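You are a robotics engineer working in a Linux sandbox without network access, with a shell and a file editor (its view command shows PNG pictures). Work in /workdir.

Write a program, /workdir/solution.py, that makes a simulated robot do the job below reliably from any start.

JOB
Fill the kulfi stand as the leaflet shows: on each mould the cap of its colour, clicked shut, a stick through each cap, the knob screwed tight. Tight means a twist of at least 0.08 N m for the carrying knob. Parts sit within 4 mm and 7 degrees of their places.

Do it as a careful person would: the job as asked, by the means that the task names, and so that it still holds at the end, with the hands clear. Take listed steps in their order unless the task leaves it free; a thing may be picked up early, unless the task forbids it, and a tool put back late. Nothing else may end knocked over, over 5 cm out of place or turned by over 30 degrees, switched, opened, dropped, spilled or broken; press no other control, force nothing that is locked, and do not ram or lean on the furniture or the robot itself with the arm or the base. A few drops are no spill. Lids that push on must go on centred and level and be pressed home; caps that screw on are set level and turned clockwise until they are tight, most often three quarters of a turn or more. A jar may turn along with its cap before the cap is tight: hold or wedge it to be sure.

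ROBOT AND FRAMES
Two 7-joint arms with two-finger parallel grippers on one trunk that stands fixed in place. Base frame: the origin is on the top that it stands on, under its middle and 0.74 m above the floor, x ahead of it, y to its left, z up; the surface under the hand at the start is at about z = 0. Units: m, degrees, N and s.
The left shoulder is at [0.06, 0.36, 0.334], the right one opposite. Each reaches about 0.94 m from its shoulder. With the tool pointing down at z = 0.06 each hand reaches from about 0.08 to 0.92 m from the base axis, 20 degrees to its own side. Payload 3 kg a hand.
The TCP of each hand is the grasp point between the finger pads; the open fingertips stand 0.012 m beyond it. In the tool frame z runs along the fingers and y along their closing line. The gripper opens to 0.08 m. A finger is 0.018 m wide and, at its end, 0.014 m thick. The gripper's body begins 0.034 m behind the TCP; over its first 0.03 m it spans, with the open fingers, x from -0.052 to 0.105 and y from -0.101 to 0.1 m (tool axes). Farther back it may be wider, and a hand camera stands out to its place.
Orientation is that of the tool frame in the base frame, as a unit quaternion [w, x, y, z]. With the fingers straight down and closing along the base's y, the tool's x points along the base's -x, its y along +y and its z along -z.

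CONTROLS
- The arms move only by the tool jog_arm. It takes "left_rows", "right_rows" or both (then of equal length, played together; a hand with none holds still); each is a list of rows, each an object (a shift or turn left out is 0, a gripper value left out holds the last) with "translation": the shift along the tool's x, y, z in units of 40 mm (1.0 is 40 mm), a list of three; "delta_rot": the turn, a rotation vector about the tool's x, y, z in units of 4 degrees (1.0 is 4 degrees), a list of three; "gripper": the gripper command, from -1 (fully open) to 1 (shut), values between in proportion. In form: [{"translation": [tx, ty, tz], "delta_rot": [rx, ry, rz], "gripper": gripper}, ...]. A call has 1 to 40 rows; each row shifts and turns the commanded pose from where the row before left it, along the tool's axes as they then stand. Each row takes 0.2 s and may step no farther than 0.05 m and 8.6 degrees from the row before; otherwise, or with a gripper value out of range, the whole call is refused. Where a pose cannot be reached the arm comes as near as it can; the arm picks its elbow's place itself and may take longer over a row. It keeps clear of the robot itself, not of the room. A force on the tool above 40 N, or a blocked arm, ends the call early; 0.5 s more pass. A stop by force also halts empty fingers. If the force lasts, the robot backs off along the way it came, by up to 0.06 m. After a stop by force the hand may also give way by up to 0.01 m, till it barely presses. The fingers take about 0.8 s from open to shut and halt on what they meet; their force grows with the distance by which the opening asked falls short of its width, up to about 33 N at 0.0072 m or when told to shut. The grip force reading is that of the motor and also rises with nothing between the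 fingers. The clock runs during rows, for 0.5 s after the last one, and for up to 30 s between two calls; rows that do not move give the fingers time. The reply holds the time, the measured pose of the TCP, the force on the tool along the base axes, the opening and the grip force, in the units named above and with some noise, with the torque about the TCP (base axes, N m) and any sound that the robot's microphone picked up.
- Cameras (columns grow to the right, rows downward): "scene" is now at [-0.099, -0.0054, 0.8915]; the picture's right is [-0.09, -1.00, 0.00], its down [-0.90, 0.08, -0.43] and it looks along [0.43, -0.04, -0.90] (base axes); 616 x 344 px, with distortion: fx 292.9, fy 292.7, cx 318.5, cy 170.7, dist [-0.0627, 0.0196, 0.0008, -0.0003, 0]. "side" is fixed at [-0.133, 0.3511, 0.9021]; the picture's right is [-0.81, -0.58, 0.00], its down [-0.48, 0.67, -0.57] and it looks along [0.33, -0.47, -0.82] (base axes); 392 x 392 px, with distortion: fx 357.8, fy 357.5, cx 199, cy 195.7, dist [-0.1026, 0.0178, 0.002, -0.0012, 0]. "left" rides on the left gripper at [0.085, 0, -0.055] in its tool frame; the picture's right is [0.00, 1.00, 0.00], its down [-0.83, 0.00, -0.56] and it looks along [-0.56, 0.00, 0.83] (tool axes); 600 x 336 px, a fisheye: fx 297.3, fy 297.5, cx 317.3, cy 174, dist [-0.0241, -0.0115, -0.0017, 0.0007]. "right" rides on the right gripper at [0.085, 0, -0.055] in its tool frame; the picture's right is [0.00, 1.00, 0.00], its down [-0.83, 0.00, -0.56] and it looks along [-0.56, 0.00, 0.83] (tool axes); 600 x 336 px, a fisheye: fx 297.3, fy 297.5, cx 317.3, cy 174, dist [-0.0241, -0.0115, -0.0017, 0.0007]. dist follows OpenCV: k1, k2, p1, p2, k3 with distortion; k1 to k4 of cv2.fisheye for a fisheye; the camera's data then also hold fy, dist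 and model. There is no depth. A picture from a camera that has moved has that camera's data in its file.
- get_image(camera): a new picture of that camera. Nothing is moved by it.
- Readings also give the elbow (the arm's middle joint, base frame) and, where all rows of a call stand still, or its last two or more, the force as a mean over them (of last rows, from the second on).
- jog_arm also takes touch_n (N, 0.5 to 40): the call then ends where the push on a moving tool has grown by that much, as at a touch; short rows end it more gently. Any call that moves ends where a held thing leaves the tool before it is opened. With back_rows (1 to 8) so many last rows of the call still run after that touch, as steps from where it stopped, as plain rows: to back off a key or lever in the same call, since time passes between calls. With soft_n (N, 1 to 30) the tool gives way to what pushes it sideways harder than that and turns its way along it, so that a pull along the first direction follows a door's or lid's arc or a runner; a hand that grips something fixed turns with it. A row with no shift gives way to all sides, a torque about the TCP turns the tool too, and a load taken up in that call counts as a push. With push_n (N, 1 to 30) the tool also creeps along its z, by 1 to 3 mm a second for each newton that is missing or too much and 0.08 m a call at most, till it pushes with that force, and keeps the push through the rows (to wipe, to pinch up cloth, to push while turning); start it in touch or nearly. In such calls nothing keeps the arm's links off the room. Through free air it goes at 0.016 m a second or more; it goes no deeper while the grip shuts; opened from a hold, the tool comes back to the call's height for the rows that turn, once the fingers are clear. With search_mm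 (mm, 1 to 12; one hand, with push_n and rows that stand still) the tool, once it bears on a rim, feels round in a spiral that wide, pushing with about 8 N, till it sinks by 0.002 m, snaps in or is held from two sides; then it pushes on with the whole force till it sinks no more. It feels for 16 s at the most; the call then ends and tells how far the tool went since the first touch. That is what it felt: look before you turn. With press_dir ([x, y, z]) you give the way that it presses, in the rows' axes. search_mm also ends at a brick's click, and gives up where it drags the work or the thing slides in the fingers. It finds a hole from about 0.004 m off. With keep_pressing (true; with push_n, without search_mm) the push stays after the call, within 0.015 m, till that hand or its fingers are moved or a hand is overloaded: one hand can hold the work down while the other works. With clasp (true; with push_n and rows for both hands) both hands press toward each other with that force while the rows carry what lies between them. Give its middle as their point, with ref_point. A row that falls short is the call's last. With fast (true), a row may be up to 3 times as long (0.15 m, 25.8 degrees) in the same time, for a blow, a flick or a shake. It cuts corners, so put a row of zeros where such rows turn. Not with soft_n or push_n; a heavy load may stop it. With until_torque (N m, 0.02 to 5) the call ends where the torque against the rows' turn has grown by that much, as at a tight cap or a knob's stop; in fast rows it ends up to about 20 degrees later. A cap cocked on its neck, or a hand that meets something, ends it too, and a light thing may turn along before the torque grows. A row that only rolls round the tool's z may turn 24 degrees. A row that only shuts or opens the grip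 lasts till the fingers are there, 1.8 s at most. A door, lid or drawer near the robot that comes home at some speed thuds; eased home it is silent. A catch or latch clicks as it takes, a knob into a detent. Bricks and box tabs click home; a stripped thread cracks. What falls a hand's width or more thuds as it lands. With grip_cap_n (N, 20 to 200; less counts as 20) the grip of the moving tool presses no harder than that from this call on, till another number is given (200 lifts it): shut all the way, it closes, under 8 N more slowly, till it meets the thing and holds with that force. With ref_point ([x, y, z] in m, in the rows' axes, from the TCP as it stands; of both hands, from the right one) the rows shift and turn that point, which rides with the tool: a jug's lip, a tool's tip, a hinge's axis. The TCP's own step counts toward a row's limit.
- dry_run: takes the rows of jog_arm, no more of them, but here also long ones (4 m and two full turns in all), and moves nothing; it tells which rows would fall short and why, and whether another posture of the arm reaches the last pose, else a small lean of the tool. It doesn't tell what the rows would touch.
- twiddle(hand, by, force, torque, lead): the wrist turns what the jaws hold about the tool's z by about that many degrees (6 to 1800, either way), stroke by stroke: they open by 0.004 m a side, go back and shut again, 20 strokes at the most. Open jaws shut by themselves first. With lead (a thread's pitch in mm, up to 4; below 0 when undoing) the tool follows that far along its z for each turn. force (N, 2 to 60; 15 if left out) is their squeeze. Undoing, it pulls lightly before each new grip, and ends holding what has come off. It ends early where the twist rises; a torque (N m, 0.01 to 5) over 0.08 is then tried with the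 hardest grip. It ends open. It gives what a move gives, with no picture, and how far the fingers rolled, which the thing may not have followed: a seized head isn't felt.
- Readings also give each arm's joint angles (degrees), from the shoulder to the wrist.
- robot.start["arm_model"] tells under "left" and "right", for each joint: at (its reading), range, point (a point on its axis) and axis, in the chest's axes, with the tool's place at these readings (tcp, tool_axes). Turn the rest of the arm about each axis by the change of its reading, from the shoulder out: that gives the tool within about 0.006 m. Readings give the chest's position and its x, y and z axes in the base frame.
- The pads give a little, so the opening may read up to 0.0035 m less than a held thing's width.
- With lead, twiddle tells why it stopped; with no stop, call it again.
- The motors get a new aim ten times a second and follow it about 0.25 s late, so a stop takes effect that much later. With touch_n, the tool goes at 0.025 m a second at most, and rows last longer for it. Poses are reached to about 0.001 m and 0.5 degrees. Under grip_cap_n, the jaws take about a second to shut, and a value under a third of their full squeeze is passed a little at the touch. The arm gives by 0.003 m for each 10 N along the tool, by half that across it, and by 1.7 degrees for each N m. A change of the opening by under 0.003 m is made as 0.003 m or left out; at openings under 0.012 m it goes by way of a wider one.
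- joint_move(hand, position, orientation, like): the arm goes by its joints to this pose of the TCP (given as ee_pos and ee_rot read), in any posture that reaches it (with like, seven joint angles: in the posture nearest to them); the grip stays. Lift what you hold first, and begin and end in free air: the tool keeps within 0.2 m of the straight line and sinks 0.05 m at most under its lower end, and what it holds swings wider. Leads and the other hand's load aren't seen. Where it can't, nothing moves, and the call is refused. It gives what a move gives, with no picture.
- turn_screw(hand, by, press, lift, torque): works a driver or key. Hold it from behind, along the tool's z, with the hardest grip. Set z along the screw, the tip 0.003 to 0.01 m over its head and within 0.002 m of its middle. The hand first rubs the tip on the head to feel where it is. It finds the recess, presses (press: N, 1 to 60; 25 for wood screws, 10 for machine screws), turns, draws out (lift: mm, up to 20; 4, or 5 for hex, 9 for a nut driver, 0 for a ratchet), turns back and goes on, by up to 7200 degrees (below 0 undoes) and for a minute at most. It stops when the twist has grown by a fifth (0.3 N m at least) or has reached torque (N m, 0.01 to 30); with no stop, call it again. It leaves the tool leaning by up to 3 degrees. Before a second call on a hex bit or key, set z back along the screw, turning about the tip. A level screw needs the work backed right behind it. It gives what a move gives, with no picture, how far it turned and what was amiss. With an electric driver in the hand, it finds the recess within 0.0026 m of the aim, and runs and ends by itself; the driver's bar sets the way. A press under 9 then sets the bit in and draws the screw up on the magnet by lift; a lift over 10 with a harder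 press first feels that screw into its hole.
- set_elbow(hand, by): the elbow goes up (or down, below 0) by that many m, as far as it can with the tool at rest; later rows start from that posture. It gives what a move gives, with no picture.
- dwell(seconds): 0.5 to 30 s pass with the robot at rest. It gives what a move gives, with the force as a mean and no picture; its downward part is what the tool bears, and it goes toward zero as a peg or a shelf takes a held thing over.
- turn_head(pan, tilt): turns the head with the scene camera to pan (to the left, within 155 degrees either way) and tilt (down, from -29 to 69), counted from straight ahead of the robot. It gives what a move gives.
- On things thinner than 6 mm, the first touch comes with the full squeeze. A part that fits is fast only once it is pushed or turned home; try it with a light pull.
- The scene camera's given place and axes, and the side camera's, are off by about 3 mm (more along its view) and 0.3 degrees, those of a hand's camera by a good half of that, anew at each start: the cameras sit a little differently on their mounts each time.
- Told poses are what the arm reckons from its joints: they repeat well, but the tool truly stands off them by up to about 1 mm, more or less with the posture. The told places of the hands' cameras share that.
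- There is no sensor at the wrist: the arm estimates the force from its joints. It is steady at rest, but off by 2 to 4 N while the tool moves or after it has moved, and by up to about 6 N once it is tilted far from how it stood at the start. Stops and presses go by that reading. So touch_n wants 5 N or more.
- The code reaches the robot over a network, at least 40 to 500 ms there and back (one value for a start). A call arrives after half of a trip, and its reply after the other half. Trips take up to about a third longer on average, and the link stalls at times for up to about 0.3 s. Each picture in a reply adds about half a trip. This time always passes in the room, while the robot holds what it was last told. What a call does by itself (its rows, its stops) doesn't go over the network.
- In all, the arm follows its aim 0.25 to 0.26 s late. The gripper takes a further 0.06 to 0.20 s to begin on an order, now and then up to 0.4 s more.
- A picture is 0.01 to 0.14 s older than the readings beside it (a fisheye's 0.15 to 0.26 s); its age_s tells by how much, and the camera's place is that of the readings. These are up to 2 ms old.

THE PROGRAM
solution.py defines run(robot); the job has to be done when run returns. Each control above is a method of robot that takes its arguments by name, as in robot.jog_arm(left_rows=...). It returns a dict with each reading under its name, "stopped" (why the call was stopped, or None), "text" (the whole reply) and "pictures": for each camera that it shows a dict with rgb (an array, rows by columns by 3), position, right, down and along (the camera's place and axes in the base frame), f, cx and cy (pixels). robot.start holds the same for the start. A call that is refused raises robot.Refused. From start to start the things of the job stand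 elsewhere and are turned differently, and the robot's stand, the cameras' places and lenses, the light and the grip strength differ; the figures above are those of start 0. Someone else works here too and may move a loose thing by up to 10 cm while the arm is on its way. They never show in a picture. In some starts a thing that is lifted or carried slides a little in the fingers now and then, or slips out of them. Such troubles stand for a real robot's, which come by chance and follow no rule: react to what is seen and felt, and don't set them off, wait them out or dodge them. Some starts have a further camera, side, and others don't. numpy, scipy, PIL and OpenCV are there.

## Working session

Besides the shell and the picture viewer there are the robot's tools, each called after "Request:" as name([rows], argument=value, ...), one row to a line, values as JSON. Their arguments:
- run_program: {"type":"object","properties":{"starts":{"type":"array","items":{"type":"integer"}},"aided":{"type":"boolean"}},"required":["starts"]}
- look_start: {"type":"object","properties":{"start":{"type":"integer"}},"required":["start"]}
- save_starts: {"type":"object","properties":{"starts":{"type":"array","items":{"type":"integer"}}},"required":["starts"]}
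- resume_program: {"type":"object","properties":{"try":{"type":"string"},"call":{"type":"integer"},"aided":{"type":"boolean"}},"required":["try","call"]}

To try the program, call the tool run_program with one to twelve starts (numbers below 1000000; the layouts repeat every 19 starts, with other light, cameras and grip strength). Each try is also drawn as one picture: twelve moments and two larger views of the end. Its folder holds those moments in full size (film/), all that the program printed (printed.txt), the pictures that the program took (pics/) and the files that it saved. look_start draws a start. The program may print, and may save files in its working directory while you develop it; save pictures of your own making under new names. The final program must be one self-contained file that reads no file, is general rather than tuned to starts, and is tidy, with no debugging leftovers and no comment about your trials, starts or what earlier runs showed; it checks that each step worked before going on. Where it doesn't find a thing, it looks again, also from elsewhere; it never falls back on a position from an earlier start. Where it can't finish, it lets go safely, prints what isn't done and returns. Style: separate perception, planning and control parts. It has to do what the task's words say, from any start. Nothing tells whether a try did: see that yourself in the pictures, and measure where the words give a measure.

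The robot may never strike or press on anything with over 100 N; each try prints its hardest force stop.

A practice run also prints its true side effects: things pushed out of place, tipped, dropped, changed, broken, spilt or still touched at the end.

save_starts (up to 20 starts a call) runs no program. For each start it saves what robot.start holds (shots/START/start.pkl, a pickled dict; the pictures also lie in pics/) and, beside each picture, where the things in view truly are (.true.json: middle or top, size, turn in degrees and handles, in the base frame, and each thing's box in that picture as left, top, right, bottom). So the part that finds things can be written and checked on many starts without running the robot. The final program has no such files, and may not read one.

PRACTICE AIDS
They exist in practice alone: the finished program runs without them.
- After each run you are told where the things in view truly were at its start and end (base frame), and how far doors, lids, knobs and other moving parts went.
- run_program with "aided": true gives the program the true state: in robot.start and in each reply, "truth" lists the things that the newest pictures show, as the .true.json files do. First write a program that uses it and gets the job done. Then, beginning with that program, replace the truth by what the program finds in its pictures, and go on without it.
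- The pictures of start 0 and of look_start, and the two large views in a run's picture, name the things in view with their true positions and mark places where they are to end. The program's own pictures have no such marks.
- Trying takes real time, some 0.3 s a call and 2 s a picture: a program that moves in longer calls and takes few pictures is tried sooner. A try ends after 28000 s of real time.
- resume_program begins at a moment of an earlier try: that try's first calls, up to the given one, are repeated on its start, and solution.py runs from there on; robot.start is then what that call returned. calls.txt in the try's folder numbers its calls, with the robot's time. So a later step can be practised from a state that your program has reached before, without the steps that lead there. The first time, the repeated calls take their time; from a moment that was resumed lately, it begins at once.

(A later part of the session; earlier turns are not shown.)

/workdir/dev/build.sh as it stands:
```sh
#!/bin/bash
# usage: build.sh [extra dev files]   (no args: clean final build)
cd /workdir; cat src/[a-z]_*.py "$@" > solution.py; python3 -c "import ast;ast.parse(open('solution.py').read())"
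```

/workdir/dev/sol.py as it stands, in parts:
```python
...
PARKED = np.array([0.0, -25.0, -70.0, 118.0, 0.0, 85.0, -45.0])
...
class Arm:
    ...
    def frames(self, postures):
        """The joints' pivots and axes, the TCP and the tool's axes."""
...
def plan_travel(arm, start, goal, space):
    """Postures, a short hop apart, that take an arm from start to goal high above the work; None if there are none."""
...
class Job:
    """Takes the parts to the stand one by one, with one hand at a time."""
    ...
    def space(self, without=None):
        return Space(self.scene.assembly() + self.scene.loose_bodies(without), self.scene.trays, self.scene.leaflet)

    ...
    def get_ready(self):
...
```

Request:
run_program(starts=[19,21,23,26,27,29,32,33,34,35,36,37], aided=true)

```text
start 19: the program ran to its end; ended at 25 s after 20 calls; force stops 0; side effects: none; picture: runs/023_start19/film.png
truly, at the start (base frame, m): kulfi stand middle [0.342, -0.079, 0.074], turned -169.0 degrees; mango mould middle [0.303, 0.115, 0.048], turned -90.0 degrees; bamboo stick middle [0.426, -0.292, 0.074], turned -83.0 degrees; pista mould middle [0.443, 0.275, 0.048], turned -90.0 degrees; bamboo stick middle [0.433, -0.341, 0.074], turned -83.0 degrees; rose mould middle [0.378, 0.185, 0.048], turned -90.0 degrees; bamboo stick middle [0.439, -0.391, 0.074], turned -83.0 degrees; malai mould middle [0.448, 0.115, 0.048], turned 121.0 degrees; bamboo stick middle [0.445, -0.441, 0.074], turned -83.0 degrees; jamun mould middle [0.164, 0.201, 0.044], turned 107.0 degrees; bamboo stick middle [0.451, -0.49, 0.074], turned -83.0 degrees; yellow mould cap middle [0.337, -0.383, 0.016], turned -83.0 degrees; green mould cap middle [0.248, -0.399, 0.016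], turned -83.0 degrees; pink mould cap middle [0.332, -0.298, 0.016], turned -83.0 degrees; white mould cap middle [0.243, -0.314, 0.016], turned -83.0 degrees; purple mould cap middle [0.264, -0.483, 0.016], turned -83.0 degrees
truly, at the end (base frame, m): kulfi stand middle [0.342, -0.079, 0.074], turned -169.0 degrees; mango mould middle [0.303, 0.115, 0.048], turned -90.0 degrees; bamboo stick middle [0.426, -0.292, 0.074], turned -83.0 degrees; pista mould middle [0.443, 0.275, 0.048], turned -90.0 degrees; bamboo stick middle [0.433, -0.341, 0.074], turned -83.0 degrees; rose mould middle [0.378, 0.185, 0.048], turned -90.0 degrees; bamboo stick middle [0.439, -0.391, 0.074], turned -83.0 degrees; malai mould middle [0.448, 0.115, 0.048], turned 121.0 degrees; bamboo stick middle [0.445, -0.441, 0.074], turned -83.0 degrees; jamun mould middle [0.164, 0.201, 0.044], turned 107.0 degrees; bamboo stick middle [0.451, -0.49, 0.074], turned -83.0 degrees; yellow mould cap middle [0.337, -0.383, 0.016], turned -83.0 degrees; green mould cap middle [0.248, -0.399, 0.016], turned -83.0 degrees; pink mould cap middle [0.332, -0.298, 0.016], turned -83.0 degrees; white mould cap middle [0.243, -0.314, 0.016], turned -83.0 degrees; purple mould cap middle [0.264, -0.483, 0.016], turned -83.0 degrees
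Stopped: joint_move was refused: it found no way there; nothing moved
Not done: yellow mould (not reached)
Not done: green mould (not reached)
Not done: pink mould (not reached)
Not done: white mould (not reached)
Not done: purple mould (not reached)
Not done: yellow cap (not reached)
Not done: green cap (not reached)
Not done: pink cap (not reached)
Not done: white cap (not reached)
Not done: purple cap (not reached)
Not done: black knob (not reached)
Not done: yellow stick (not reached)
Not done: green stick (not reached)
Not done: pink stick (not reached)
Not done: white stick (not reached)
Not done: purple stick (not reached)

start 21: the program ran to its end; ended at 22 s after 20 calls; force stops 0; side effects: none; picture: runs/023_start21/film.png
truly, at the start (base frame, m): kulfi stand middle [0.367, -0.092, 0.074], turned 163.0 degrees; mango mould middle [0.28, 0.112, 0.048], turned -86.0 degrees; bamboo stick middle [0.451, -0.293, 0.074], turned -90.0 degrees; pista mould middle [0.408, 0.282, 0.048], turned -86.0 degrees; bamboo stick middle [0.451, -0.343, 0.074], turned -90.0 degrees; rose mould middle [0.349, 0.187, 0.048], turned -86.0 degrees; bamboo stick middle [0.45, -0.393, 0.074], turned -90.0 degrees; malai mould middle [0.41, 0.126, 0.048], turned -76.0 degrees; bamboo stick middle [0.45, -0.443, 0.074], turned -90.0 degrees; jamun mould middle [0.219, 0.29, 0.048], turned -98.0 degrees; bamboo stick middle [0.45, -0.493, 0.074], turned -90.0 degrees; yellow mould cap middle [0.351, -0.373, 0.016], turned -90.0 degrees; green mould cap middle [0.261, -0.377, 0.016], turned -90.0 degrees; pink mould cap middle [0.356, -0.288, 0.016], turned -90.0 degrees; white mould cap middle [0.266, -0.292, 0.016], turned -90.0 degrees; purple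 mould cap middle [0.265, -0.462, 0.016], turned -90.0 degrees
truly, at the end (base frame, m): kulfi stand middle [0.367, -0.092, 0.074], turned 163.0 degrees; mango mould middle [0.28, 0.112, 0.048], turned -86.0 degrees; bamboo stick middle [0.451, -0.293, 0.074], turned -90.0 degrees; pista mould middle [0.408, 0.282, 0.048], turned -86.0 degrees; bamboo stick middle [0.451, -0.343, 0.074], turned -90.0 degrees; rose mould middle [0.349, 0.187, 0.048], turned -86.0 degrees; bamboo stick middle [0.45, -0.393, 0.074], turned -90.0 degrees; malai mould middle [0.41, 0.126, 0.048], turned -76.0 degrees; bamboo stick middle [0.45, -0.443, 0.074], turned -90.0 degrees; jamun mould middle [0.219, 0.29, 0.048], turned -98.0 degrees; bamboo stick middle [0.45, -0.493, 0.074], turned -90.0 degrees; yellow mould cap middle [0.351, -0.373, 0.016], turned -90.0 degrees; green mould cap middle [0.261, -0.377, 0.016], turned -90.0 degrees; pink mould cap middle [0.356, -0.288, 0.016], turned -90.0 degrees; white mould cap middle [0.266, -0.292, 0.016], turned -90.0 degrees; purple mould cap middle [0.265, -0.462, 0.016], turned -90.0 degrees
Stopped: joint_move was refused: it found no way there; nothing moved
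Not done: yellow mould (not reached)
Not done: green mould (not reached)
Not done: pink mould (not reached)
Not done: white mould (not reached)
Not done: purple mould (not reached)
Not done: yellow cap (not reached)
Not done: green cap (not reached)
Not done: pink cap (not reached)
Not done: white cap (not reached)
Not done: purple cap (not reached)
Not done: black knob (not reached)
Not done: yellow stick (not reached)
Not done: green stick (not reached)
Not done: pink stick (not reached)
Not done: white stick (not reached)
Not done: purple stick (not reached)

start 23: the program ran to its end; ended at 24 s after 21 calls; force stops 0; side effects: none; picture: runs/023_start23/film.png
truly, at the start (base frame, m): kulfi stand middle [0.422, 0.033, 0.074], turned -87.0 degrees; mango mould middle [0.287, 0.214, 0.048], turned -91.0 degrees; bamboo stick middle [0.454, -0.173, 0.074], turned -88.0 degrees; pista mould middle [0.43, 0.371, 0.048], turned -91.0 degrees; bamboo stick middle [0.456, -0.223, 0.074], turned -88.0 degrees; rose mould middle [0.363, 0.283, 0.048], turned -91.0 degrees; bamboo stick middle [0.458, -0.273, 0.074], turned -88.0 degrees; malai mould middle [0.471, 0.219, 0.048], turned -145.0 degrees; bamboo stick middle [0.46, -0.323, 0.074], turned -88.0 degrees; jamun mould middle [0.241, 0.395, 0.048], turned 15.0 degrees; bamboo stick middle [0.462, -0.373, 0.074], turned -88.0 degrees; yellow mould cap middle [0.357, -0.257, 0.016], turned -88.0 degrees; green mould cap middle [0.268, -0.266, 0.016], turned -88.0 degrees; pink mould cap middle [0.359, -0.172, 0.016], turned -88.0 degrees; white mould cap middle [0.269, -0.181, 0.016], turned -88.0 degrees; purple mould cap middle [0.276, -0.351, 0.016], turned -88.0 degrees
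truly, at the end (base frame, m): kulfi stand middle [0.422, 0.033, 0.074], turned -87.0 degrees; mango mould middle [0.287, 0.214, 0.048], turned -91.0 degrees; bamboo stick middle [0.454, -0.173, 0.074], turned -88.0 degrees; pista mould middle [0.43, 0.371, 0.048], turned -91.0 degrees; bamboo stick middle [0.456, -0.223, 0.074], turned -88.0 degrees; rose mould middle [0.363, 0.283, 0.048], turned -91.0 degrees; bamboo stick middle [0.458, -0.273, 0.074], turned -88.0 degrees; malai mould middle [0.471, 0.219, 0.048], turned -145.0 degrees; bamboo stick middle [0.46, -0.323, 0.074], turned -88.0 degrees; jamun mould middle [0.241, 0.395, 0.048], turned 15.0 degrees; bamboo stick middle [0.462, -0.373, 0.074], turned -88.0 degrees; yellow mould cap middle [0.357, -0.257, 0.016], turned -88.0 degrees; green mould cap middle [0.268, -0.266, 0.016], turned -88.0 degrees; pink mould cap middle [0.359, -0.172, 0.016], turned -88.0 degrees; white mould cap middle [0.269, -0.181, 0.016], turned -88.0 degrees; purple mould cap middle [0.276, -0.351, 0.016], turned -88.0 degrees
Stopped: joint_move was refused: it found no way there; nothing moved
Not done: yellow mould (not reached)
Not done: green mould (not reached)
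Not done: pink mould (not reached)
Not done: white mould (not reached)
Not done: purple mould (not reached)
Not done: yellow cap (not reached)
Not done: green cap (not reached)
Not done: pink cap (not reached)
Not done: white cap (not reached)
Not done: purple cap (not reached)
Not done: black knob (not reached)
Not done: yellow stick (not reached)
Not done: green stick (not reached)
Not done: pink stick (not reached)
Not done: white stick (not reached)
Not done: purple stick (not reached)

start 26: the program ran to its end; ended at 32 s after 21 calls; force stops 0; side effects: none; picture: runs/023_start26/film.png
truly, at the start (base frame, m): kulfi stand middle [0.341, 0.105, 0.074], turned -25.0 degrees; mango mould middle [0.28, 0.324, 0.048], turned -92.0 degrees; bamboo stick middle [0.436, -0.098, 0.074], turned -91.0 degrees; pista mould middle [0.427, 0.478, 0.048], turned -92.0 degrees; bamboo stick middle [0.435, -0.148, 0.074], turned -91.0 degrees; rose mould middle [0.358, 0.391, 0.048], turned -92.0 degrees; bamboo stick middle [0.434, -0.198, 0.074], turned -91.0 degrees; malai mould middle [0.469, 0.291, 0.048], turned -45.0 degrees; bamboo stick middle [0.432, -0.248, 0.074], turned -91.0 degrees; jamun mould middle [0.324, 0.457, 0.048], turned 138.0 degrees; bamboo stick middle [0.431, -0.298, 0.074], turned -91.0 degrees; yellow mould cap middle [0.334, -0.176, 0.016], turned -91.0 degrees; green mould cap middle [0.244, -0.178, 0.016], turned -91.0 degrees; pink mould cap middle [0.341, -0.091, 0.016], turned -91.0 degrees; white mould cap middle [0.251, -0.093, 0.016], turned -91.0 degrees; purple mould cap middle [0.247, -0.263, 0.016], turned -91.0 degrees
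truly, at the end (base frame, m): kulfi stand middle [0.341, 0.105, 0.074], turned -25.0 degrees; mango mould middle [0.28, 0.324, 0.048], turned -92.0 degrees; bamboo stick middle [0.436, -0.098, 0.074], turned -91.0 degrees; pista mould middle [0.427, 0.478, 0.048], turned -92.0 degrees; bamboo stick middle [0.435, -0.148, 0.074], turned -91.0 degrees; rose mould middle [0.358, 0.391, 0.048], turned -92.0 degrees; bamboo stick middle [0.434, -0.198, 0.074], turned -91.0 degrees; malai mould middle [0.469, 0.291, 0.048], turned -45.0 degrees; bamboo stick middle [0.432, -0.248, 0.074], turned -91.0 degrees; jamun mould middle [0.324, 0.457, 0.048], turned 138.0 degrees; bamboo stick middle [0.431, -0.298, 0.074], turned -91.0 degrees; yellow mould cap middle [0.334, -0.176, 0.016], turned -91.0 degrees; green mould cap middle [0.244, -0.178, 0.016], turned -91.0 degrees; pink mould cap middle [0.341, -0.091, 0.016], turned -91.0 degrees; white mould cap middle [0.251, -0.093, 0.016], turned -91.0 degrees; purple mould cap middle [0.247, -0.263, 0.016], turned -91.0 degrees
Stopped: joint_move was refused: it found no way there; nothing moved
Not done: yellow mould (not reached)
Not done: green mould (not reached)
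Not done: pink mould (not reached)
Not done: white mould (not reached)
Not done: purple mould (not reached)
Not done: yellow cap (not reached)
Not done: green cap (not reached)
Not done: pink cap (not reached)
Not done: white cap (not reached)
Not done: purple cap (not reached)
Not done: black knob (not reached)
Not done: yellow stick (not reached)
Not done: green stick (not reached)
Not done: pink stick (not reached)
Not done: white stick (not reached)
Not done: purple stick (not reached)

start 27: the program ran to its end; ended at 25 s after 20 calls; force stops 0; side effects: none; picture: runs/023_start27/film.png
truly, at the start (base frame, m): kulfi stand middle [0.405, -0.061, 0.074], turned -94.0 degrees; mango mould middle [0.303, 0.165, 0.048], turned -90.0 degrees; bamboo stick middle [0.443, -0.25, 0.074], turned -86.0 degrees; pista mould middle [0.443, 0.325, 0.048], turned -90.0 degrees; bamboo stick middle [0.446, -0.3, 0.074], turned -86.0 degrees; rose mould middle [0.378, 0.235, 0.048], turned -90.0 degrees; bamboo stick middle [0.45, -0.35, 0.074], turned -86.0 degrees; malai mould middle [0.46, 0.137, 0.048], turned 14.0 degrees; bamboo stick middle [0.453, -0.399, 0.074], turned -86.0 degrees; jamun mould middle [0.179, 0.206, 0.044], turned -78.0 degrees; bamboo stick middle [0.457, -0.449, 0.074], turned -86.0 degrees; yellow mould cap middle [0.348, -0.337, 0.016], turned -86.0 degrees; green mould cap middle [0.259, -0.348, 0.016], turned -86.0 degrees; pink mould cap middle [0.348, -0.251, 0.016], turned -86.0 degrees; white mould cap middle [0.258, -0.263, 0.016], turned -86.0 degrees; purple mould cap middle [0.27, -0.432, 0.016], turned -86.0 degrees
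truly, at the end (base frame, m): kulfi stand middle [0.405, -0.061, 0.074], turned -94.0 degrees; mango mould middle [0.303, 0.165, 0.048], turned -90.0 degrees; bamboo stick middle [0.443, -0.25, 0.074], turned -86.0 degrees; pista mould middle [0.443, 0.325, 0.048], turned -90.0 degrees; bamboo stick middle [0.446, -0.3, 0.074], turned -86.0 degrees; rose mould middle [0.378, 0.235, 0.048], turned -90.0 degrees; bamboo stick middle [0.45, -0.35, 0.074], turned -86.0 degrees; malai mould middle [0.46, 0.137, 0.048], turned 14.0 degrees; bamboo stick middle [0.453, -0.399, 0.074], turned -86.0 degrees; jamun mould middle [0.179, 0.206, 0.044], turned -78.0 degrees; bamboo stick middle [0.457, -0.449, 0.074], turned -86.0 degrees; yellow mould cap middle [0.348, -0.337, 0.016], turned -86.0 degrees; green mould cap middle [0.259, -0.348, 0.016], turned -86.0 degrees; pink mould cap middle [0.348, -0.251, 0.016], turned -86.0 degrees; white mould cap middle [0.258, -0.263, 0.016], turned -86.0 degrees; purple mould cap middle [0.27, -0.432, 0.016], turned -86.0 degrees
Stopped: joint_move was refused: it found no way there; nothing moved
Not done: yellow mould (not reached)
Not done: green mould (not reached)
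Not done: pink mould (not reached)
Not done: white mould (not reached)
Not done: purple mould (not reached)
Not done: yellow cap (not reached)
Not done: green cap (not reached)
Not done: pink cap (not reached)
Not done: white cap (not reached)
Not done: purple cap (not reached)
Not done: black knob (not reached)
Not done: yellow stick (not reached)
Not done: green stick (not reached)
Not done: pink stick (not reached)
Not done: white stick (not reached)
Not done: purple stick (not reached)

start 29: the program ran to its end; ended at 24 s after 21 calls; force stops 0; side effects: none; picture: runs/023_start29/film.png
truly, at the start (base frame, m): kulfi stand middle [0.34, 0.108, 0.074], turned -16.0 degrees; mango mould middle [0.253, 0.315, 0.048], turned -90.0 degrees; bamboo stick middle [0.405, -0.086, 0.074], turned -89.0 degrees; pista mould middle [0.393, 0.475, 0.048], turned -90.0 degrees; bamboo stick middle [0.406, -0.136, 0.074], turned -89.0 degrees; rose mould middle [0.328, 0.385, 0.048], turned -90.0 degrees; bamboo stick middle [0.407, -0.186, 0.074], turned -89.0 degrees; malai mould middle [0.451, 0.319, 0.048], turned -77.0 degrees; bamboo stick middle [0.408, -0.236, 0.074], turned -89.0 degrees; jamun mould middle [0.271, 0.413, 0.048], turned 95.0 degrees; bamboo stick middle [0.409, -0.286, 0.074], turned -89.0 degrees; yellow mould cap middle [0.306, -0.168, 0.016], turned -89.0 degrees; green mould cap middle [0.217, -0.175, 0.016], turned -89.0 degrees; pink mould cap middle [0.31, -0.083, 0.016], turned -89.0 degrees; white mould cap middle [0.22, -0.09, 0.016], turned -89.0 degrees; purple mould cap middle [0.223, -0.26, 0.016], turned -89.0 degrees
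truly, at the end (base frame, m): kulfi stand middle [0.34, 0.108, 0.074], turned -16.0 degrees; mango mould middle [0.253, 0.315, 0.048], turned -90.0 degrees; bamboo stick middle [0.405, -0.086, 0.074], turned -89.0 degrees; pista mould middle [0.393, 0.475, 0.048], turned -90.0 degrees; bamboo stick middle [0.406, -0.136, 0.074], turned -89.0 degrees; rose mould middle [0.328, 0.385, 0.048], turned -90.0 degrees; bamboo stick middle [0.407, -0.186, 0.074], turned -89.0 degrees; malai mould middle [0.451, 0.319, 0.048], turned -77.0 degrees; bamboo stick middle [0.408, -0.236, 0.074], turned -89.0 degrees; jamun mould middle [0.271, 0.413, 0.048], turned 95.0 degrees; bamboo stick middle [0.409, -0.286, 0.074], turned -89.0 degrees; yellow mould cap middle [0.306, -0.168, 0.016], turned -89.0 degrees; green mould cap middle [0.217, -0.175, 0.016], turned -89.0 degrees; pink mould cap middle [0.31, -0.083, 0.016], turned -89.0 degrees; white mould cap middle [0.22, -0.09, 0.016], turned -89.0 degrees; purple mould cap middle [0.223, -0.26, 0.016], turned -89.0 degrees
Stopped: joint_move was refused: it found no way there; nothing moved
Not done: yellow mould (not reached)
Not done: green mould (not reached)
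Not done: pink mould (not reached)
Not done: white mould (not reached)
Not done: purple mould (not reached)
Not done: yellow cap (not reached)
Not done: green cap (not reached)
Not done: pink cap (not reached)
Not done: white cap (not reached)
Not done: purple cap (not reached)
Not done: black knob (not reached)
Not done: yellow stick (not reached)
Not done: green stick (not reached)
Not done: pink stick (not reached)
Not done: white stick (not reached)
Not done: purple stick (not reached)

start 32: the program ran to its end; ended at 23 s after 20 calls; force stops 0; side effects: none; picture: runs/023_start32/film.png
truly, at the start (base frame, m): kulfi stand middle [0.405, 0.063, 0.074], turned 72.0 degrees; mango mould middle [0.293, 0.273, 0.048], turned -87.0 degrees; bamboo stick middle [0.46, -0.137, 0.074], turned -89.0 degrees; pista mould middle [0.425, 0.44, 0.048], turned -87.0 degrees; bamboo stick middle [0.461, -0.187, 0.074], turned -89.0 degrees; rose mould middle [0.364, 0.347, 0.048], turned -87.0 degrees; bamboo stick middle [0.463, -0.237, 0.074], turned -89.0 degrees; malai mould middle [0.413, 0.265, 0.048], turned -131.0 degrees; bamboo stick middle [0.464, -0.287, 0.074], turned -89.0 degrees; jamun mould middle [0.321, 0.409, 0.048], turned 135.0 degrees; bamboo stick middle [0.465, -0.337, 0.074], turned -89.0 degrees; yellow mould cap middle [0.362, -0.22, 0.016], turned -89.0 degrees; green mould cap middle [0.272, -0.227, 0.016], turned -89.0 degrees; pink mould cap middle [0.365, -0.135, 0.016], turned -89.0 degrees; white mould cap middle [0.275, -0.142, 0.016], turned -89.0 degrees; purple mould cap middle [0.279, -0.312, 0.016], turned -89.0 degrees
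truly, at the end (base frame, m): kulfi stand middle [0.405, 0.063, 0.074], turned 72.0 degrees; mango mould middle [0.293, 0.273, 0.048], turned -87.0 degrees; bamboo stick middle [0.46, -0.137, 0.074], turned -89.0 degrees; pista mould middle [0.425, 0.44, 0.048], turned -87.0 degrees; bamboo stick middle [0.461, -0.187, 0.074], turned -89.0 degrees; rose mould middle [0.364, 0.347, 0.048], turned -87.0 degrees; bamboo stick middle [0.463, -0.237, 0.074], turned -89.0 degrees; malai mould middle [0.413, 0.265, 0.048], turned -131.0 degrees; bamboo stick middle [0.464, -0.287, 0.074], turned -89.0 degrees; jamun mould middle [0.321, 0.409, 0.048], turned 135.0 degrees; bamboo stick middle [0.465, -0.337, 0.074], turned -89.0 degrees; yellow mould cap middle [0.362, -0.22, 0.016], turned -89.0 degrees; green mould cap middle [0.272, -0.227, 0.016], turned -89.0 degrees; pink mould cap middle [0.365, -0.135, 0.016], turned -89.0 degrees; white mould cap middle [0.275, -0.142, 0.016], turned -89.0 degrees; purple mould cap middle [0.279, -0.312, 0.016], turned -89.0 degrees
Stopped: joint_move was refused: it found no way there; nothing moved
Not done: yellow mould (not reached)
Not done: green mould (not reached)
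Not done: pink mould (not reached)
Not done: white mould (not reached)
Not done: purple mould (not reached)
Not done: yellow cap (not reached)
Not done: green cap (not reached)
Not done: pink cap (not reached)
Not done: white cap (not reached)
Not done: purple cap (not reached)
Not done: black knob (not reached)
Not done: yellow stick (not reached)
Not done: green stick (not reached)
Not done: pink stick (not reached)
Not done: white stick (not reached)
Not done: purple stick (not reached)

start 33: the program ran to its end; ended at 21 s after 19 calls; force stops 0; side effects: none; picture: runs/023_start33/film.png
truly, at the start (base frame, m): kulfi stand middle [0.334, -0.091, 0.074], turned -5.0 degrees; mango mould middle [0.292, 0.123, 0.048], turned -88.0 degrees; bamboo stick middle [0.416, -0.276, 0.074], turned -85.0 degrees; pista mould middle [0.425, 0.288, 0.048], turned -88.0 degrees; bamboo stick middle [0.421, -0.326, 0.074], turned -85.0 degrees; rose mould middle [0.364, 0.196, 0.048], turned -88.0 degrees; bamboo stick middle [0.425, -0.376, 0.074], turned -85.0 degrees; malai mould middle [0.439, 0.085, 0.048], turned -115.0 degrees; bamboo stick middle [0.43, -0.426, 0.074], turned -85.0 degrees; jamun mould middle [0.231, 0.268, 0.048], turned 18.0 degrees; bamboo stick middle [0.435, -0.475, 0.074], turned -85.0 degrees; yellow mould cap middle [0.324, -0.365, 0.016], turned -85.0 degrees; green mould cap middle [0.235, -0.379, 0.016], turned -85.0 degrees; pink mould cap middle [0.321, -0.28, 0.016], turned -85.0 degrees; white mould cap middle [0.232, -0.294, 0.016], turned -85.0 degrees; purple mould cap middle [0.248, -0.463, 0.016], turned -85.0 degrees
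truly, at the end (base frame, m): kulfi stand middle [0.334, -0.091, 0.074], turned -5.0 degrees; mango mould middle [0.292, 0.123, 0.048], turned -88.0 degrees; bamboo stick middle [0.416, -0.276, 0.074], turned -85.0 degrees; pista mould middle [0.425, 0.288, 0.048], turned -88.0 degrees; bamboo stick middle [0.421, -0.326, 0.074], turned -85.0 degrees; rose mould middle [0.364, 0.196, 0.048], turned -88.0 degrees; bamboo stick middle [0.425, -0.376, 0.074], turned -85.0 degrees; malai mould middle [0.439, 0.085, 0.048], turned -115.0 degrees; bamboo stick middle [0.43, -0.426, 0.074], turned -85.0 degrees; jamun mould middle [0.231, 0.268, 0.048], turned 18.0 degrees; bamboo stick middle [0.435, -0.475, 0.074], turned -85.0 degrees; yellow mould cap middle [0.324, -0.365, 0.016], turned -85.0 degrees; green mould cap middle [0.235, -0.379, 0.016], turned -85.0 degrees; pink mould cap middle [0.321, -0.28, 0.016], turned -85.0 degrees; white mould cap middle [0.232, -0.294, 0.016], turned -85.0 degrees; purple mould cap middle [0.248, -0.463, 0.016], turned -85.0 degrees
Stopped: joint_move was refused: it found no way there; nothing moved
Not done: yellow mould (not reached)
Not done: green mould (not reached)
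Not done: pink mould (not reached)
Not done: white mould (not reached)
Not done: purple mould (not reached)
Not done: yellow cap (not reached)
Not done: green cap (not reached)
Not done: pink cap (not reached)
Not done: white cap (not reached)
Not done: purple cap (not reached)
Not done: black knob (not reached)
Not done: yellow stick (not reached)
Not done: green stick (not reached)
Not done: pink stick (not reached)
Not done: white stick (not reached)
Not done: purple stick (not reached)

start 34: the program ran to its end; ended at 21 s after 20 calls; force stops 0; side effects: none; picture: runs/023_start34/film.png
truly, at the start (base frame, m): kulfi stand middle [0.406, -0.055, 0.074], turned -88.0 degrees; mango mould middle [0.284, 0.154, 0.048], turned -92.0 degrees; bamboo stick middle [0.463, -0.26, 0.074], turned -91.0 degrees; pista mould middle [0.43, 0.309, 0.048], turned -92.0 degrees; bamboo stick middle [0.462, -0.31, 0.074], turned -91.0 degrees; rose mould middle [0.362, 0.221, 0.048], turned -92.0 degrees; bamboo stick middle [0.461, -0.36, 0.074], turned -91.0 degrees; malai mould middle [0.468, 0.104, 0.048], turned -49.0 degrees; bamboo stick middle [0.46, -0.41, 0.074], turned -91.0 degrees; jamun mould middle [0.235, 0.315, 0.048], turned -103.0 degrees; bamboo stick middle [0.459, -0.46, 0.074], turned -91.0 degrees; yellow mould cap middle [0.362, -0.338, 0.016], turned -91.0 degrees; green mould cap middle [0.272, -0.341, 0.016], turned -91.0 degrees; pink mould cap middle [0.368, -0.253, 0.016], turned -91.0 degrees; white mould cap middle [0.278, -0.256, 0.016], turned -91.0 degrees; purple mould cap middle [0.275, -0.426, 0.016], turned -91.0 degrees
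truly, at the end (base frame, m): kulfi stand middle [0.406, -0.055, 0.074], turned -88.0 degrees; mango mould middle [0.284, 0.154, 0.048], turned -92.0 degrees; bamboo stick middle [0.463, -0.26, 0.074], turned -91.0 degrees; pista mould middle [0.43, 0.309, 0.048], turned -92.0 degrees; bamboo stick middle [0.462, -0.31, 0.074], turned -91.0 degrees; rose mould middle [0.362, 0.221, 0.048], turned -92.0 degrees; bamboo stick middle [0.461, -0.36, 0.074], turned -91.0 degrees; malai mould middle [0.468, 0.104, 0.048], turned -49.0 degrees; bamboo stick middle [0.46, -0.41, 0.074], turned -91.0 degrees; jamun mould middle [0.235, 0.315, 0.048], turned -103.0 degrees; bamboo stick middle [0.459, -0.46, 0.074], turned -91.0 degrees; yellow mould cap middle [0.362, -0.338, 0.016], turned -91.0 degrees; green mould cap middle [0.272, -0.341, 0.016], turned -91.0 degrees; pink mould cap middle [0.368, -0.253, 0.016], turned -91.0 degrees; white mould cap middle [0.278, -0.256, 0.016], turned -91.0 degrees; purple mould cap middle [0.275, -0.426, 0.016], turned -91.0 degrees
Stopped: joint_move was refused: it found no way there; nothing moved
Not done: yellow mould (not reached)
Not done: green mould (not reached)
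Not done: pink mould (not reached)
Not done: white mould (not reached)
Not done: purple mould (not reached)
Not done: yellow cap (not reached)
Not done: green cap (not reached)
Not done: pink cap (not reached)
Not done: white cap (not reached)
Not done: purple cap (not reached)
Not done: black knob (not reached)
Not done: yellow stick (not reached)
Not done: green stick (not reached)
Not done: pink stick (not reached)
Not done: white stick (not reached)
Not done: purple stick (not reached)

start 35: the program ran to its end; ended at 26 s after 20 calls; force stops 0; side effects: none; picture: runs/023_start35/film.png
truly, at the start (base frame, m): kulfi stand middle [0.352, 0.122, 0.074], turned -4.0 degrees; mango mould middle [0.283, 0.31, 0.048], turned -90.0 degrees; bamboo stick middle [0.422, -0.08, 0.074], turned -84.0 degrees; pista mould middle [0.422, 0.471, 0.048], turned -90.0 degrees; bamboo stick middle [0.427, -0.13, 0.074], turned -84.0 degrees; rose mould middle [0.358, 0.38, 0.048], turned -90.0 degrees; bamboo stick middle [0.432, -0.179, 0.074], turned -84.0 degrees; malai mould middle [0.4, 0.322, 0.048], turned -95.0 degrees; bamboo stick middle [0.438, -0.229, 0.074], turned -84.0 degrees; jamun mould middle [0.265, 0.429, 0.048], turned -41.0 degrees; bamboo stick middle [0.443, -0.279, 0.074], turned -84.0 degrees; yellow mould cap middle [0.331, -0.17, 0.016], turned -84.0 degrees; green mould cap middle [0.242, -0.184, 0.016], turned -84.0 degrees; pink mould cap middle [0.327, -0.085, 0.016], turned -84.0 degrees; white mould cap middle [0.238, -0.099, 0.016], turned -84.0 degrees; purple mould cap middle [0.256, -0.268, 0.016], turned -84.0 degrees
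truly, at the end (base frame, m): kulfi stand middle [0.352, 0.122, 0.074], turned -4.0 degrees; mango mould middle [0.283, 0.31, 0.048], turned -90.0 degrees; bamboo stick middle [0.422, -0.08, 0.074], turned -84.0 degrees; pista mould middle [0.422, 0.471, 0.048], turned -90.0 degrees; bamboo stick middle [0.427, -0.13, 0.074], turned -84.0 degrees; rose mould middle [0.358, 0.38, 0.048], turned -90.0 degrees; bamboo stick middle [0.432, -0.179, 0.074], turned -84.0 degrees; malai mould middle [0.4, 0.322, 0.048], turned -95.0 degrees; bamboo stick middle [0.438, -0.229, 0.074], turned -84.0 degrees; jamun mould middle [0.265, 0.429, 0.048], turned -41.0 degrees; bamboo stick middle [0.443, -0.279, 0.074], turned -84.0 degrees; yellow mould cap middle [0.331, -0.17, 0.016], turned -84.0 degrees; green mould cap middle [0.242, -0.184, 0.016], turned -84.0 degrees; pink mould cap middle [0.327, -0.085, 0.016], turned -84.0 degrees; white mould cap middle [0.238, -0.099, 0.016], turned -84.0 degrees; purple mould cap middle [0.256, -0.268, 0.016], turned -84.0 degrees
Stopped: joint_move was refused: it found no way there; nothing moved
Not done: yellow mould (not reached)
Not done: green mould (not reached)
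Not done: pink mould (not reached)
Not done: white mould (not reached)
Not done: purple mould (not reached)
Not done: yellow cap (not reached)
Not done: green cap (not reached)
Not done: pink cap (not reached)
Not done: white cap (not reached)
Not done: purple cap (not reached)
Not done: black knob (not reached)
Not done: yellow stick (not reached)
Not done: green stick (not reached)
Not done: pink stick (not reached)
Not done: white stick (not reached)
Not done: purple stick (not reached)

start 36: the program ran to its end; ended at 23 s after 20 calls; force stops 0; side effects: none; picture: runs/023_start36/film.png
truly, at the start (base frame, m): kulfi stand middle [0.352, 0.0, 0.074], turned -110.0 degrees; mango mould middle [0.3, 0.218, 0.048], turned -89.0 degrees; bamboo stick middle [0.437, -0.202, 0.074], turned -88.0 degrees; pista mould middle [0.437, 0.381, 0.048], turned -89.0 degrees; bamboo stick middle [0.439, -0.252, 0.074], turned -88.0 degrees; rose mould middle [0.373, 0.29, 0.048], turned -89.0 degrees; bamboo stick middle [0.441, -0.302, 0.074], turned -88.0 degrees; malai mould middle [0.401, 0.184, 0.048], turned -39.0 degrees; bamboo stick middle [0.443, -0.351, 0.074], turned -88.0 degrees; jamun mould middle [0.247, 0.351, 0.048], turned 179.0 degrees; bamboo stick middle [0.445, -0.401, 0.074], turned -88.0 degrees; yellow mould cap middle [0.34, -0.286, 0.016], turned -88.0 degrees; green mould cap middle [0.251, -0.294, 0.016], turned -88.0 degrees; pink mould cap middle [0.342, -0.2, 0.016], turned -88.0 degrees; white mould cap middle [0.252, -0.209, 0.016], turned -88.0 degrees; purple mould cap middle [0.259, -0.379, 0.016], turned -88.0 degrees
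truly, at the end (base frame, m): kulfi stand middle [0.352, 0.0, 0.074], turned -110.0 degrees; mango mould middle [0.3, 0.218, 0.048], turned -89.0 degrees; bamboo stick middle [0.437, -0.202, 0.074], turned -88.0 degrees; pista mould middle [0.437, 0.381, 0.048], turned -89.0 degrees; bamboo stick middle [0.439, -0.252, 0.074], turned -88.0 degrees; rose mould middle [0.373, 0.29, 0.048], turned -89.0 degrees; bamboo stick middle [0.441, -0.302, 0.074], turned -88.0 degrees; malai mould middle [0.401, 0.184, 0.048], turned -39.0 degrees; bamboo stick middle [0.443, -0.351, 0.074], turned -88.0 degrees; jamun mould middle [0.247, 0.351, 0.048], turned 179.0 degrees; bamboo stick middle [0.445, -0.401, 0.074], turned -88.0 degrees; yellow mould cap middle [0.34, -0.286, 0.016], turned -88.0 degrees; green mould cap middle [0.251, -0.294, 0.016], turned -88.0 degrees; pink mould cap middle [0.342, -0.2, 0.016], turned -88.0 degrees; white mould cap middle [0.252, -0.209, 0.016], turned -88.0 degrees; purple mould cap middle [0.259, -0.379, 0.016], turned -88.0 degrees
Stopped: joint_move was refused: it found no way there; nothing moved
Not done: yellow mould (not reached)
Not done: green mould (not reached)
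Not done: pink mould (not reached)
Not done: white mould (not reached)
Not done: purple mould (not reached)
Not done: yellow cap (not reached)
Not done: green cap (not reached)
Not done: pink cap (not reached)
Not done: white cap (not reached)
Not done: purple cap (not reached)
Not done: black knob (not reached)
Not done: yellow stick (not reached)
Not done: green stick (not reached)
Not done: pink stick (not reached)
Not done: white stick (not reached)
Not done: purple stick (not reached)

start 37: the program ran to its end; ended at 22 s after 20 calls; force stops 0; side effects: none; picture: runs/023_start37/film.png
truly, at the start (base frame, m): kulfi stand middle [0.403, -0.086, 0.074], turned -122.0 degrees; mango mould middle [0.303, 0.115, 0.048], turned -90.0 degrees; bamboo stick middle [0.438, -0.305, 0.074], turned -93.0 degrees; pista mould middle [0.443, 0.275, 0.048], turned -90.0 degrees; bamboo stick middle [0.436, -0.355, 0.074], turned -93.0 degrees; rose mould middle [0.378, 0.185, 0.048], turned -90.0 degrees; bamboo stick middle [0.433, -0.405, 0.074], turned -93.0 degrees; malai mould middle [0.463, 0.105, 0.048], turned -90.0 degrees; bamboo stick middle [0.43, -0.455, 0.074], turned -93.0 degrees; jamun mould middle [0.118, 0.176, 0.044], turned -17.0 degrees; bamboo stick middle [0.428, -0.504, 0.074], turned -93.0 degrees; yellow mould cap middle [0.334, -0.379, 0.016], turned -93.0 degrees; green mould cap middle [0.244, -0.379, 0.016], turned -93.0 degrees; pink mould cap middle [0.344, -0.295, 0.016], turned -93.0 degrees; white mould cap middle [0.254, -0.295, 0.016], turned -93.0 degrees; purple mould cap middle [0.245, -0.464, 0.016], turned -93.0 degrees
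truly, at the end (base frame, m): kulfi stand middle [0.403, -0.086, 0.074], turned -122.0 degrees; mango mould middle [0.303, 0.115, 0.048], turned -90.0 degrees; bamboo stick middle [0.438, -0.305, 0.074], turned -93.0 degrees; pista mould middle [0.443, 0.275, 0.048], turned -90.0 degrees; bamboo stick middle [0.436, -0.355, 0.074], turned -93.0 degrees; rose mould middle [0.378, 0.185, 0.048], turned -90.0 degrees; bamboo stick middle [0.433, -0.405, 0.074], turned -93.0 degrees; malai mould middle [0.463, 0.105, 0.048], turned -90.0 degrees; bamboo stick middle [0.43, -0.455, 0.074], turned -93.0 degrees; jamun mould middle [0.118, 0.176, 0.044], turned -17.0 degrees; bamboo stick middle [0.428, -0.504, 0.074], turned -93.0 degrees; yellow mould cap middle [0.334, -0.379, 0.016], turned -93.0 degrees; green mould cap middle [0.244, -0.379, 0.016], turned -93.0 degrees; pink mould cap middle [0.344, -0.295, 0.016], turned -93.0 degrees; white mould cap middle [0.254, -0.295, 0.016], turned -93.0 degrees; purple mould cap middle [0.245, -0.464, 0.016], turned -93.0 degrees
Stopped: joint_move was refused: it found no way there; nothing moved
Not done: yellow mould (not reached)
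Not done: green mould (not reached)
Not done: pink mould (not reached)
Not done: white mould (not reached)
Not done: purple mould (not reached)
Not done: yellow cap (not reached)
Not done: green cap (not reached)
Not done: pink cap (not reached)
Not done: white cap (not reached)
Not done: purple cap (not reached)
Not done: black knob (not reached)
Not done: yellow stick (not reached)
Not done: green stick (not reached)
Not done: pink stick (not reached)
Not done: white stick (not reached)
Not done: purple stick (not reached)
```

```bash
cd /workdir; cut -c1-200 runs/023_start19/trace.txt | tail -22; tail -4 runs/023_start26/trace.txt | cut -c1-200; tail -3 runs/023_start19/calls.txt | cut -c1-400
```

```text
1 t1.1 l jog t_rows=2 [ 0.5476 -0.0351  0.3401] [ 0.1 -0. ] F[-0.7  0.8  0.3] w0.0799 q[36,14,4,100,-1,67,40]  
2 t2.9 l jog t_rows=5 [ 0.4199 -0.0353  0.34  ] [ 0.1 -0.1] F[-1.5  0.1  0.2] w0.0799 q[39,-3,8,120,0,62,48]  
   picture 0  get_ready<do
5 t5.9 r jog t_rows=2 [ 0.4668 -0.4828  0.3397] [-0.  0.] F[ 1.1 -0.6 -0.5] w0.0799 q[-18,-22,1,140,0,61,-17]  
6 t7.1 r jog t_rows=2 [ 0.42   -0.4826  0.3399] [-0.  -0.1] F[ 0.8 -0.7  1.9] w0.0799 q[-18,-30,0,147,0,63,-19]  
   picture 1  get_ready<do
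9 t11.8 r joi  [ 0.2093 -0.7927  0.3852] [-18.2  -8. ] F[ 3.4 -0.3 -1.3] w0.0799 q[0,-24,-70,118,1,85,-46] 0.9 
10 t13.5 l joi  [0.39   0.0695 0.3502] [-0.1 28.9] F[ 2.4  1.  -1.4] w0.0799 q[33,-5,1,120,16,90,30] 3.7 
   picture 2  survey<do
13 t17.1 l joi  [0.2898 0.2107 0.3504] [-0. 29.] F[ 0.3  0.7 -1.2] w0.0799 q[28,-33,-3,146,10,94,24] 0.9 
   picture 3  survey<do
16 t21.4 l joi  [0.3904 0.33   0.35  ] [-0.1 29. ] F[-0.8  0.  -1.5] w0.0799 q[-32,-24,32,134,10,96,-7] 1.1 
   picture 4  survey<do
!! joint_move was refused: it found no way there; nothing moved
REFUSED joint_move joint_move was refused: it found no way there; nothing moved
real 24 cpu 1
   picture 4  survey<do
!! joint_move was refused: it found no way there; nothing moved
REFUSED joint_move joint_move was refused: it found no way there; nothing moved
real 29 cpu 2
17 22.8 s dwell
18 23.0 s get_image
19 24.6 s get_image
```

```bash
cd /workdir; cat > dev/e10.py <<'E'

def run(robot):
    job=Job(robot); job.get_ready(); h=job.hands['left']
    home=np.array([10,-30,0,140,0,85,-10.])
    def go(q):
        _,_,p,a=h.arm.frames(q[None]); 
        try:
            r=robot.joint_move(hand='left',position=p[0].tolist(),orientation=np.roll(Rotation.from_matrix(a[0]).as_quat(),1).tolist(),like=q.tolist())
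            return 'ok dq %.0f tcp %s elbow %s'%(np.abs(np.array(r['left_joint angles'])-q).max(),p[0].round(2),r['left_elbow'])
        except robot.Refused as e: return 'REFUSED tcp %s %s'%(p[0].round(2),e)
    print(plan_travel(h.arm,np.array([-32,-24,32,134,10,96,-7.]),PARKED,job.space()))
    for q in ([0,-62,0,146,0,88,-10],[0,-66,0,146,0,88,-10],[0,-70,0,146,0,88,-10],[0,-76,0,146,0,80,-10],[0,-70,0,155,0,88,-10],[0,-76,0,158,0,88,-10],[0,-82,0,160,0,88,-10],[0,-70,-30,146,0,88,-10],[0,-76,-30,146,0,80,-10],[0,-70,0,135,0,110,-10],[0,-50,0,120,0,70,-10],[0,-62,0,160,0,88,-10]):
        go(home); print(q,go(np.array(q,float)))
E
dev/build.sh dev/e10.py
```

```text
(no output)
```

Request:
run_program(starts=[23], aided=true)

```text
start 23: the program ran to its end; ended at 59 s after 34 calls; force stops 0; side effects: none; picture: runs/024_start23/film.png
truly, at the start (base frame, m): kulfi stand middle [0.422, 0.033, 0.074], turned -87.0 degrees; mango mould middle [0.287, 0.214, 0.048], turned -91.0 degrees; bamboo stick middle [0.454, -0.173, 0.074], turned -88.0 degrees; pista mould middle [0.43, 0.371, 0.048], turned -91.0 degrees; bamboo stick middle [0.456, -0.223, 0.074], turned -88.0 degrees; rose mould middle [0.363, 0.283, 0.048], turned -91.0 degrees; bamboo stick middle [0.458, -0.273, 0.074], turned -88.0 degrees; malai mould middle [0.471, 0.219, 0.048], turned -145.0 degrees; bamboo stick middle [0.46, -0.323, 0.074], turned -88.0 degrees; jamun mould middle [0.241, 0.395, 0.048], turned 15.0 degrees; bamboo stick middle [0.462, -0.373, 0.074], turned -88.0 degrees; yellow mould cap middle [0.357, -0.257, 0.016], turned -88.0 degrees; green mould cap middle [0.268, -0.266, 0.016], turned -88.0 degrees; pink mould cap middle [0.359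, -0.172, 0.016], turned -88.0 degrees; white mould cap middle [0.269, -0.181, 0.016], turned -88.0 degrees; purple mould cap middle [0.276, -0.351, 0.016], turned -88.0 degrees
truly, at the end (base frame, m): kulfi stand middle [0.422, 0.033, 0.074], turned -87.0 degrees; mango mould middle [0.287, 0.214, 0.048], turned -91.0 degrees; bamboo stick middle [0.454, -0.173, 0.074], turned -88.0 degrees; pista mould middle [0.43, 0.371, 0.048], turned -91.0 degrees; bamboo stick middle [0.456, -0.223, 0.074], turned -88.0 degrees; rose mould middle [0.363, 0.283, 0.048], turned -91.0 degrees; bamboo stick middle [0.458, -0.273, 0.074], turned -88.0 degrees; malai mould middle [0.471, 0.219, 0.048], turned -145.0 degrees; bamboo stick middle [0.46, -0.323, 0.074], turned -88.0 degrees; jamun mould middle [0.241, 0.395, 0.048], turned 15.0 degrees; bamboo stick middle [0.462, -0.373, 0.074], turned -88.0 degrees; yellow mould cap middle [0.357, -0.257, 0.016], turned -88.0 degrees; green mould cap middle [0.268, -0.266, 0.016], turned -88.0 degrees; pink mould cap middle [0.359, -0.172, 0.016], turned -88.0 degrees; white mould cap middle [0.269, -0.181, 0.016], turned -88.0 degrees; purple mould cap middle [0.276, -0.351, 0.016], turned -88.0 degrees
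[array([ -9.00449359, -68.22794699,  -0.52659859, 132.3962537 ,
         8.56513337,  81.56502464,  -5.10403472]), array([-1.40165692e+01, -5.24805511e+01, -6.10718658e+01,  1.30656324e+02,
        9.67620577e-02,  7.73513376e+01, -5.04825415e+01]), array([  0., -25., -70., 118.,   0.,  85., -45.])]
[0, -62, 0, 146, 0, 88, -10] ok dq 0 tcp [0.31 0.36 0.48] elbow [-0.181, 0.3608, 0.555]
[0, -66, 0, 146, 0, 88, -10] ok dq 0 tcp [0.3  0.36 0.5 ] elbow [-0.1961, 0.3609, 0.537]
[0, -70, 0, 146, 0, 88, -10] ok dq 0 tcp [0.29 0.36 0.52] elbow [-0.2091, 0.3622, 0.5199]
[0, -76, 0, 146, 0, 80, -10] REFUSED tcp [0.29 0.36 0.56] it found no way there; nothing moved
[0, -70, 0, 155, 0, 88, -10] ok dq 0 tcp [0.28 0.36 0.44] elbow [-0.2089, 0.3619, 0.5188]
[0, -76, 0, 158, 0, 88, -10] ok dq 0 tcp [0.26 0.36 0.44] elbow [-0.226, 0.3633, 0.4922]
[0, -82, 0, 160, 0, 88, -10] ok dq 0 tcp [0.25 0.36 0.44] elbow [-0.2411, 0.361, 0.46]
[0, -70, -30, 146, 0, 88, -10] ok dq 3 tcp [0.27 0.49 0.49] elbow [-0.209, 0.387, 0.517]
[0, -76, -30, 146, 0, 80, -10] ok dq 19 tcp [0.28 0.5  0.53] elbow [-0.1959, 0.304, 0.529]
[0, -70, 0, 135, 0, 110, -10] REFUSED tcp [0.21 0.36 0.56] it found no way there; nothing moved
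[0, -50, 0, 120, 0, 70, -10] ok dq 0 tcp [0.4  0.36 0.71] elbow [-0.129, 0.3611, 0.6009]
[0, -62, 0, 160, 0, 88, -10] ok dq 0 tcp [0.28 0.36 0.37] elbow [-0.181, 0.3621, 0.5551]
```

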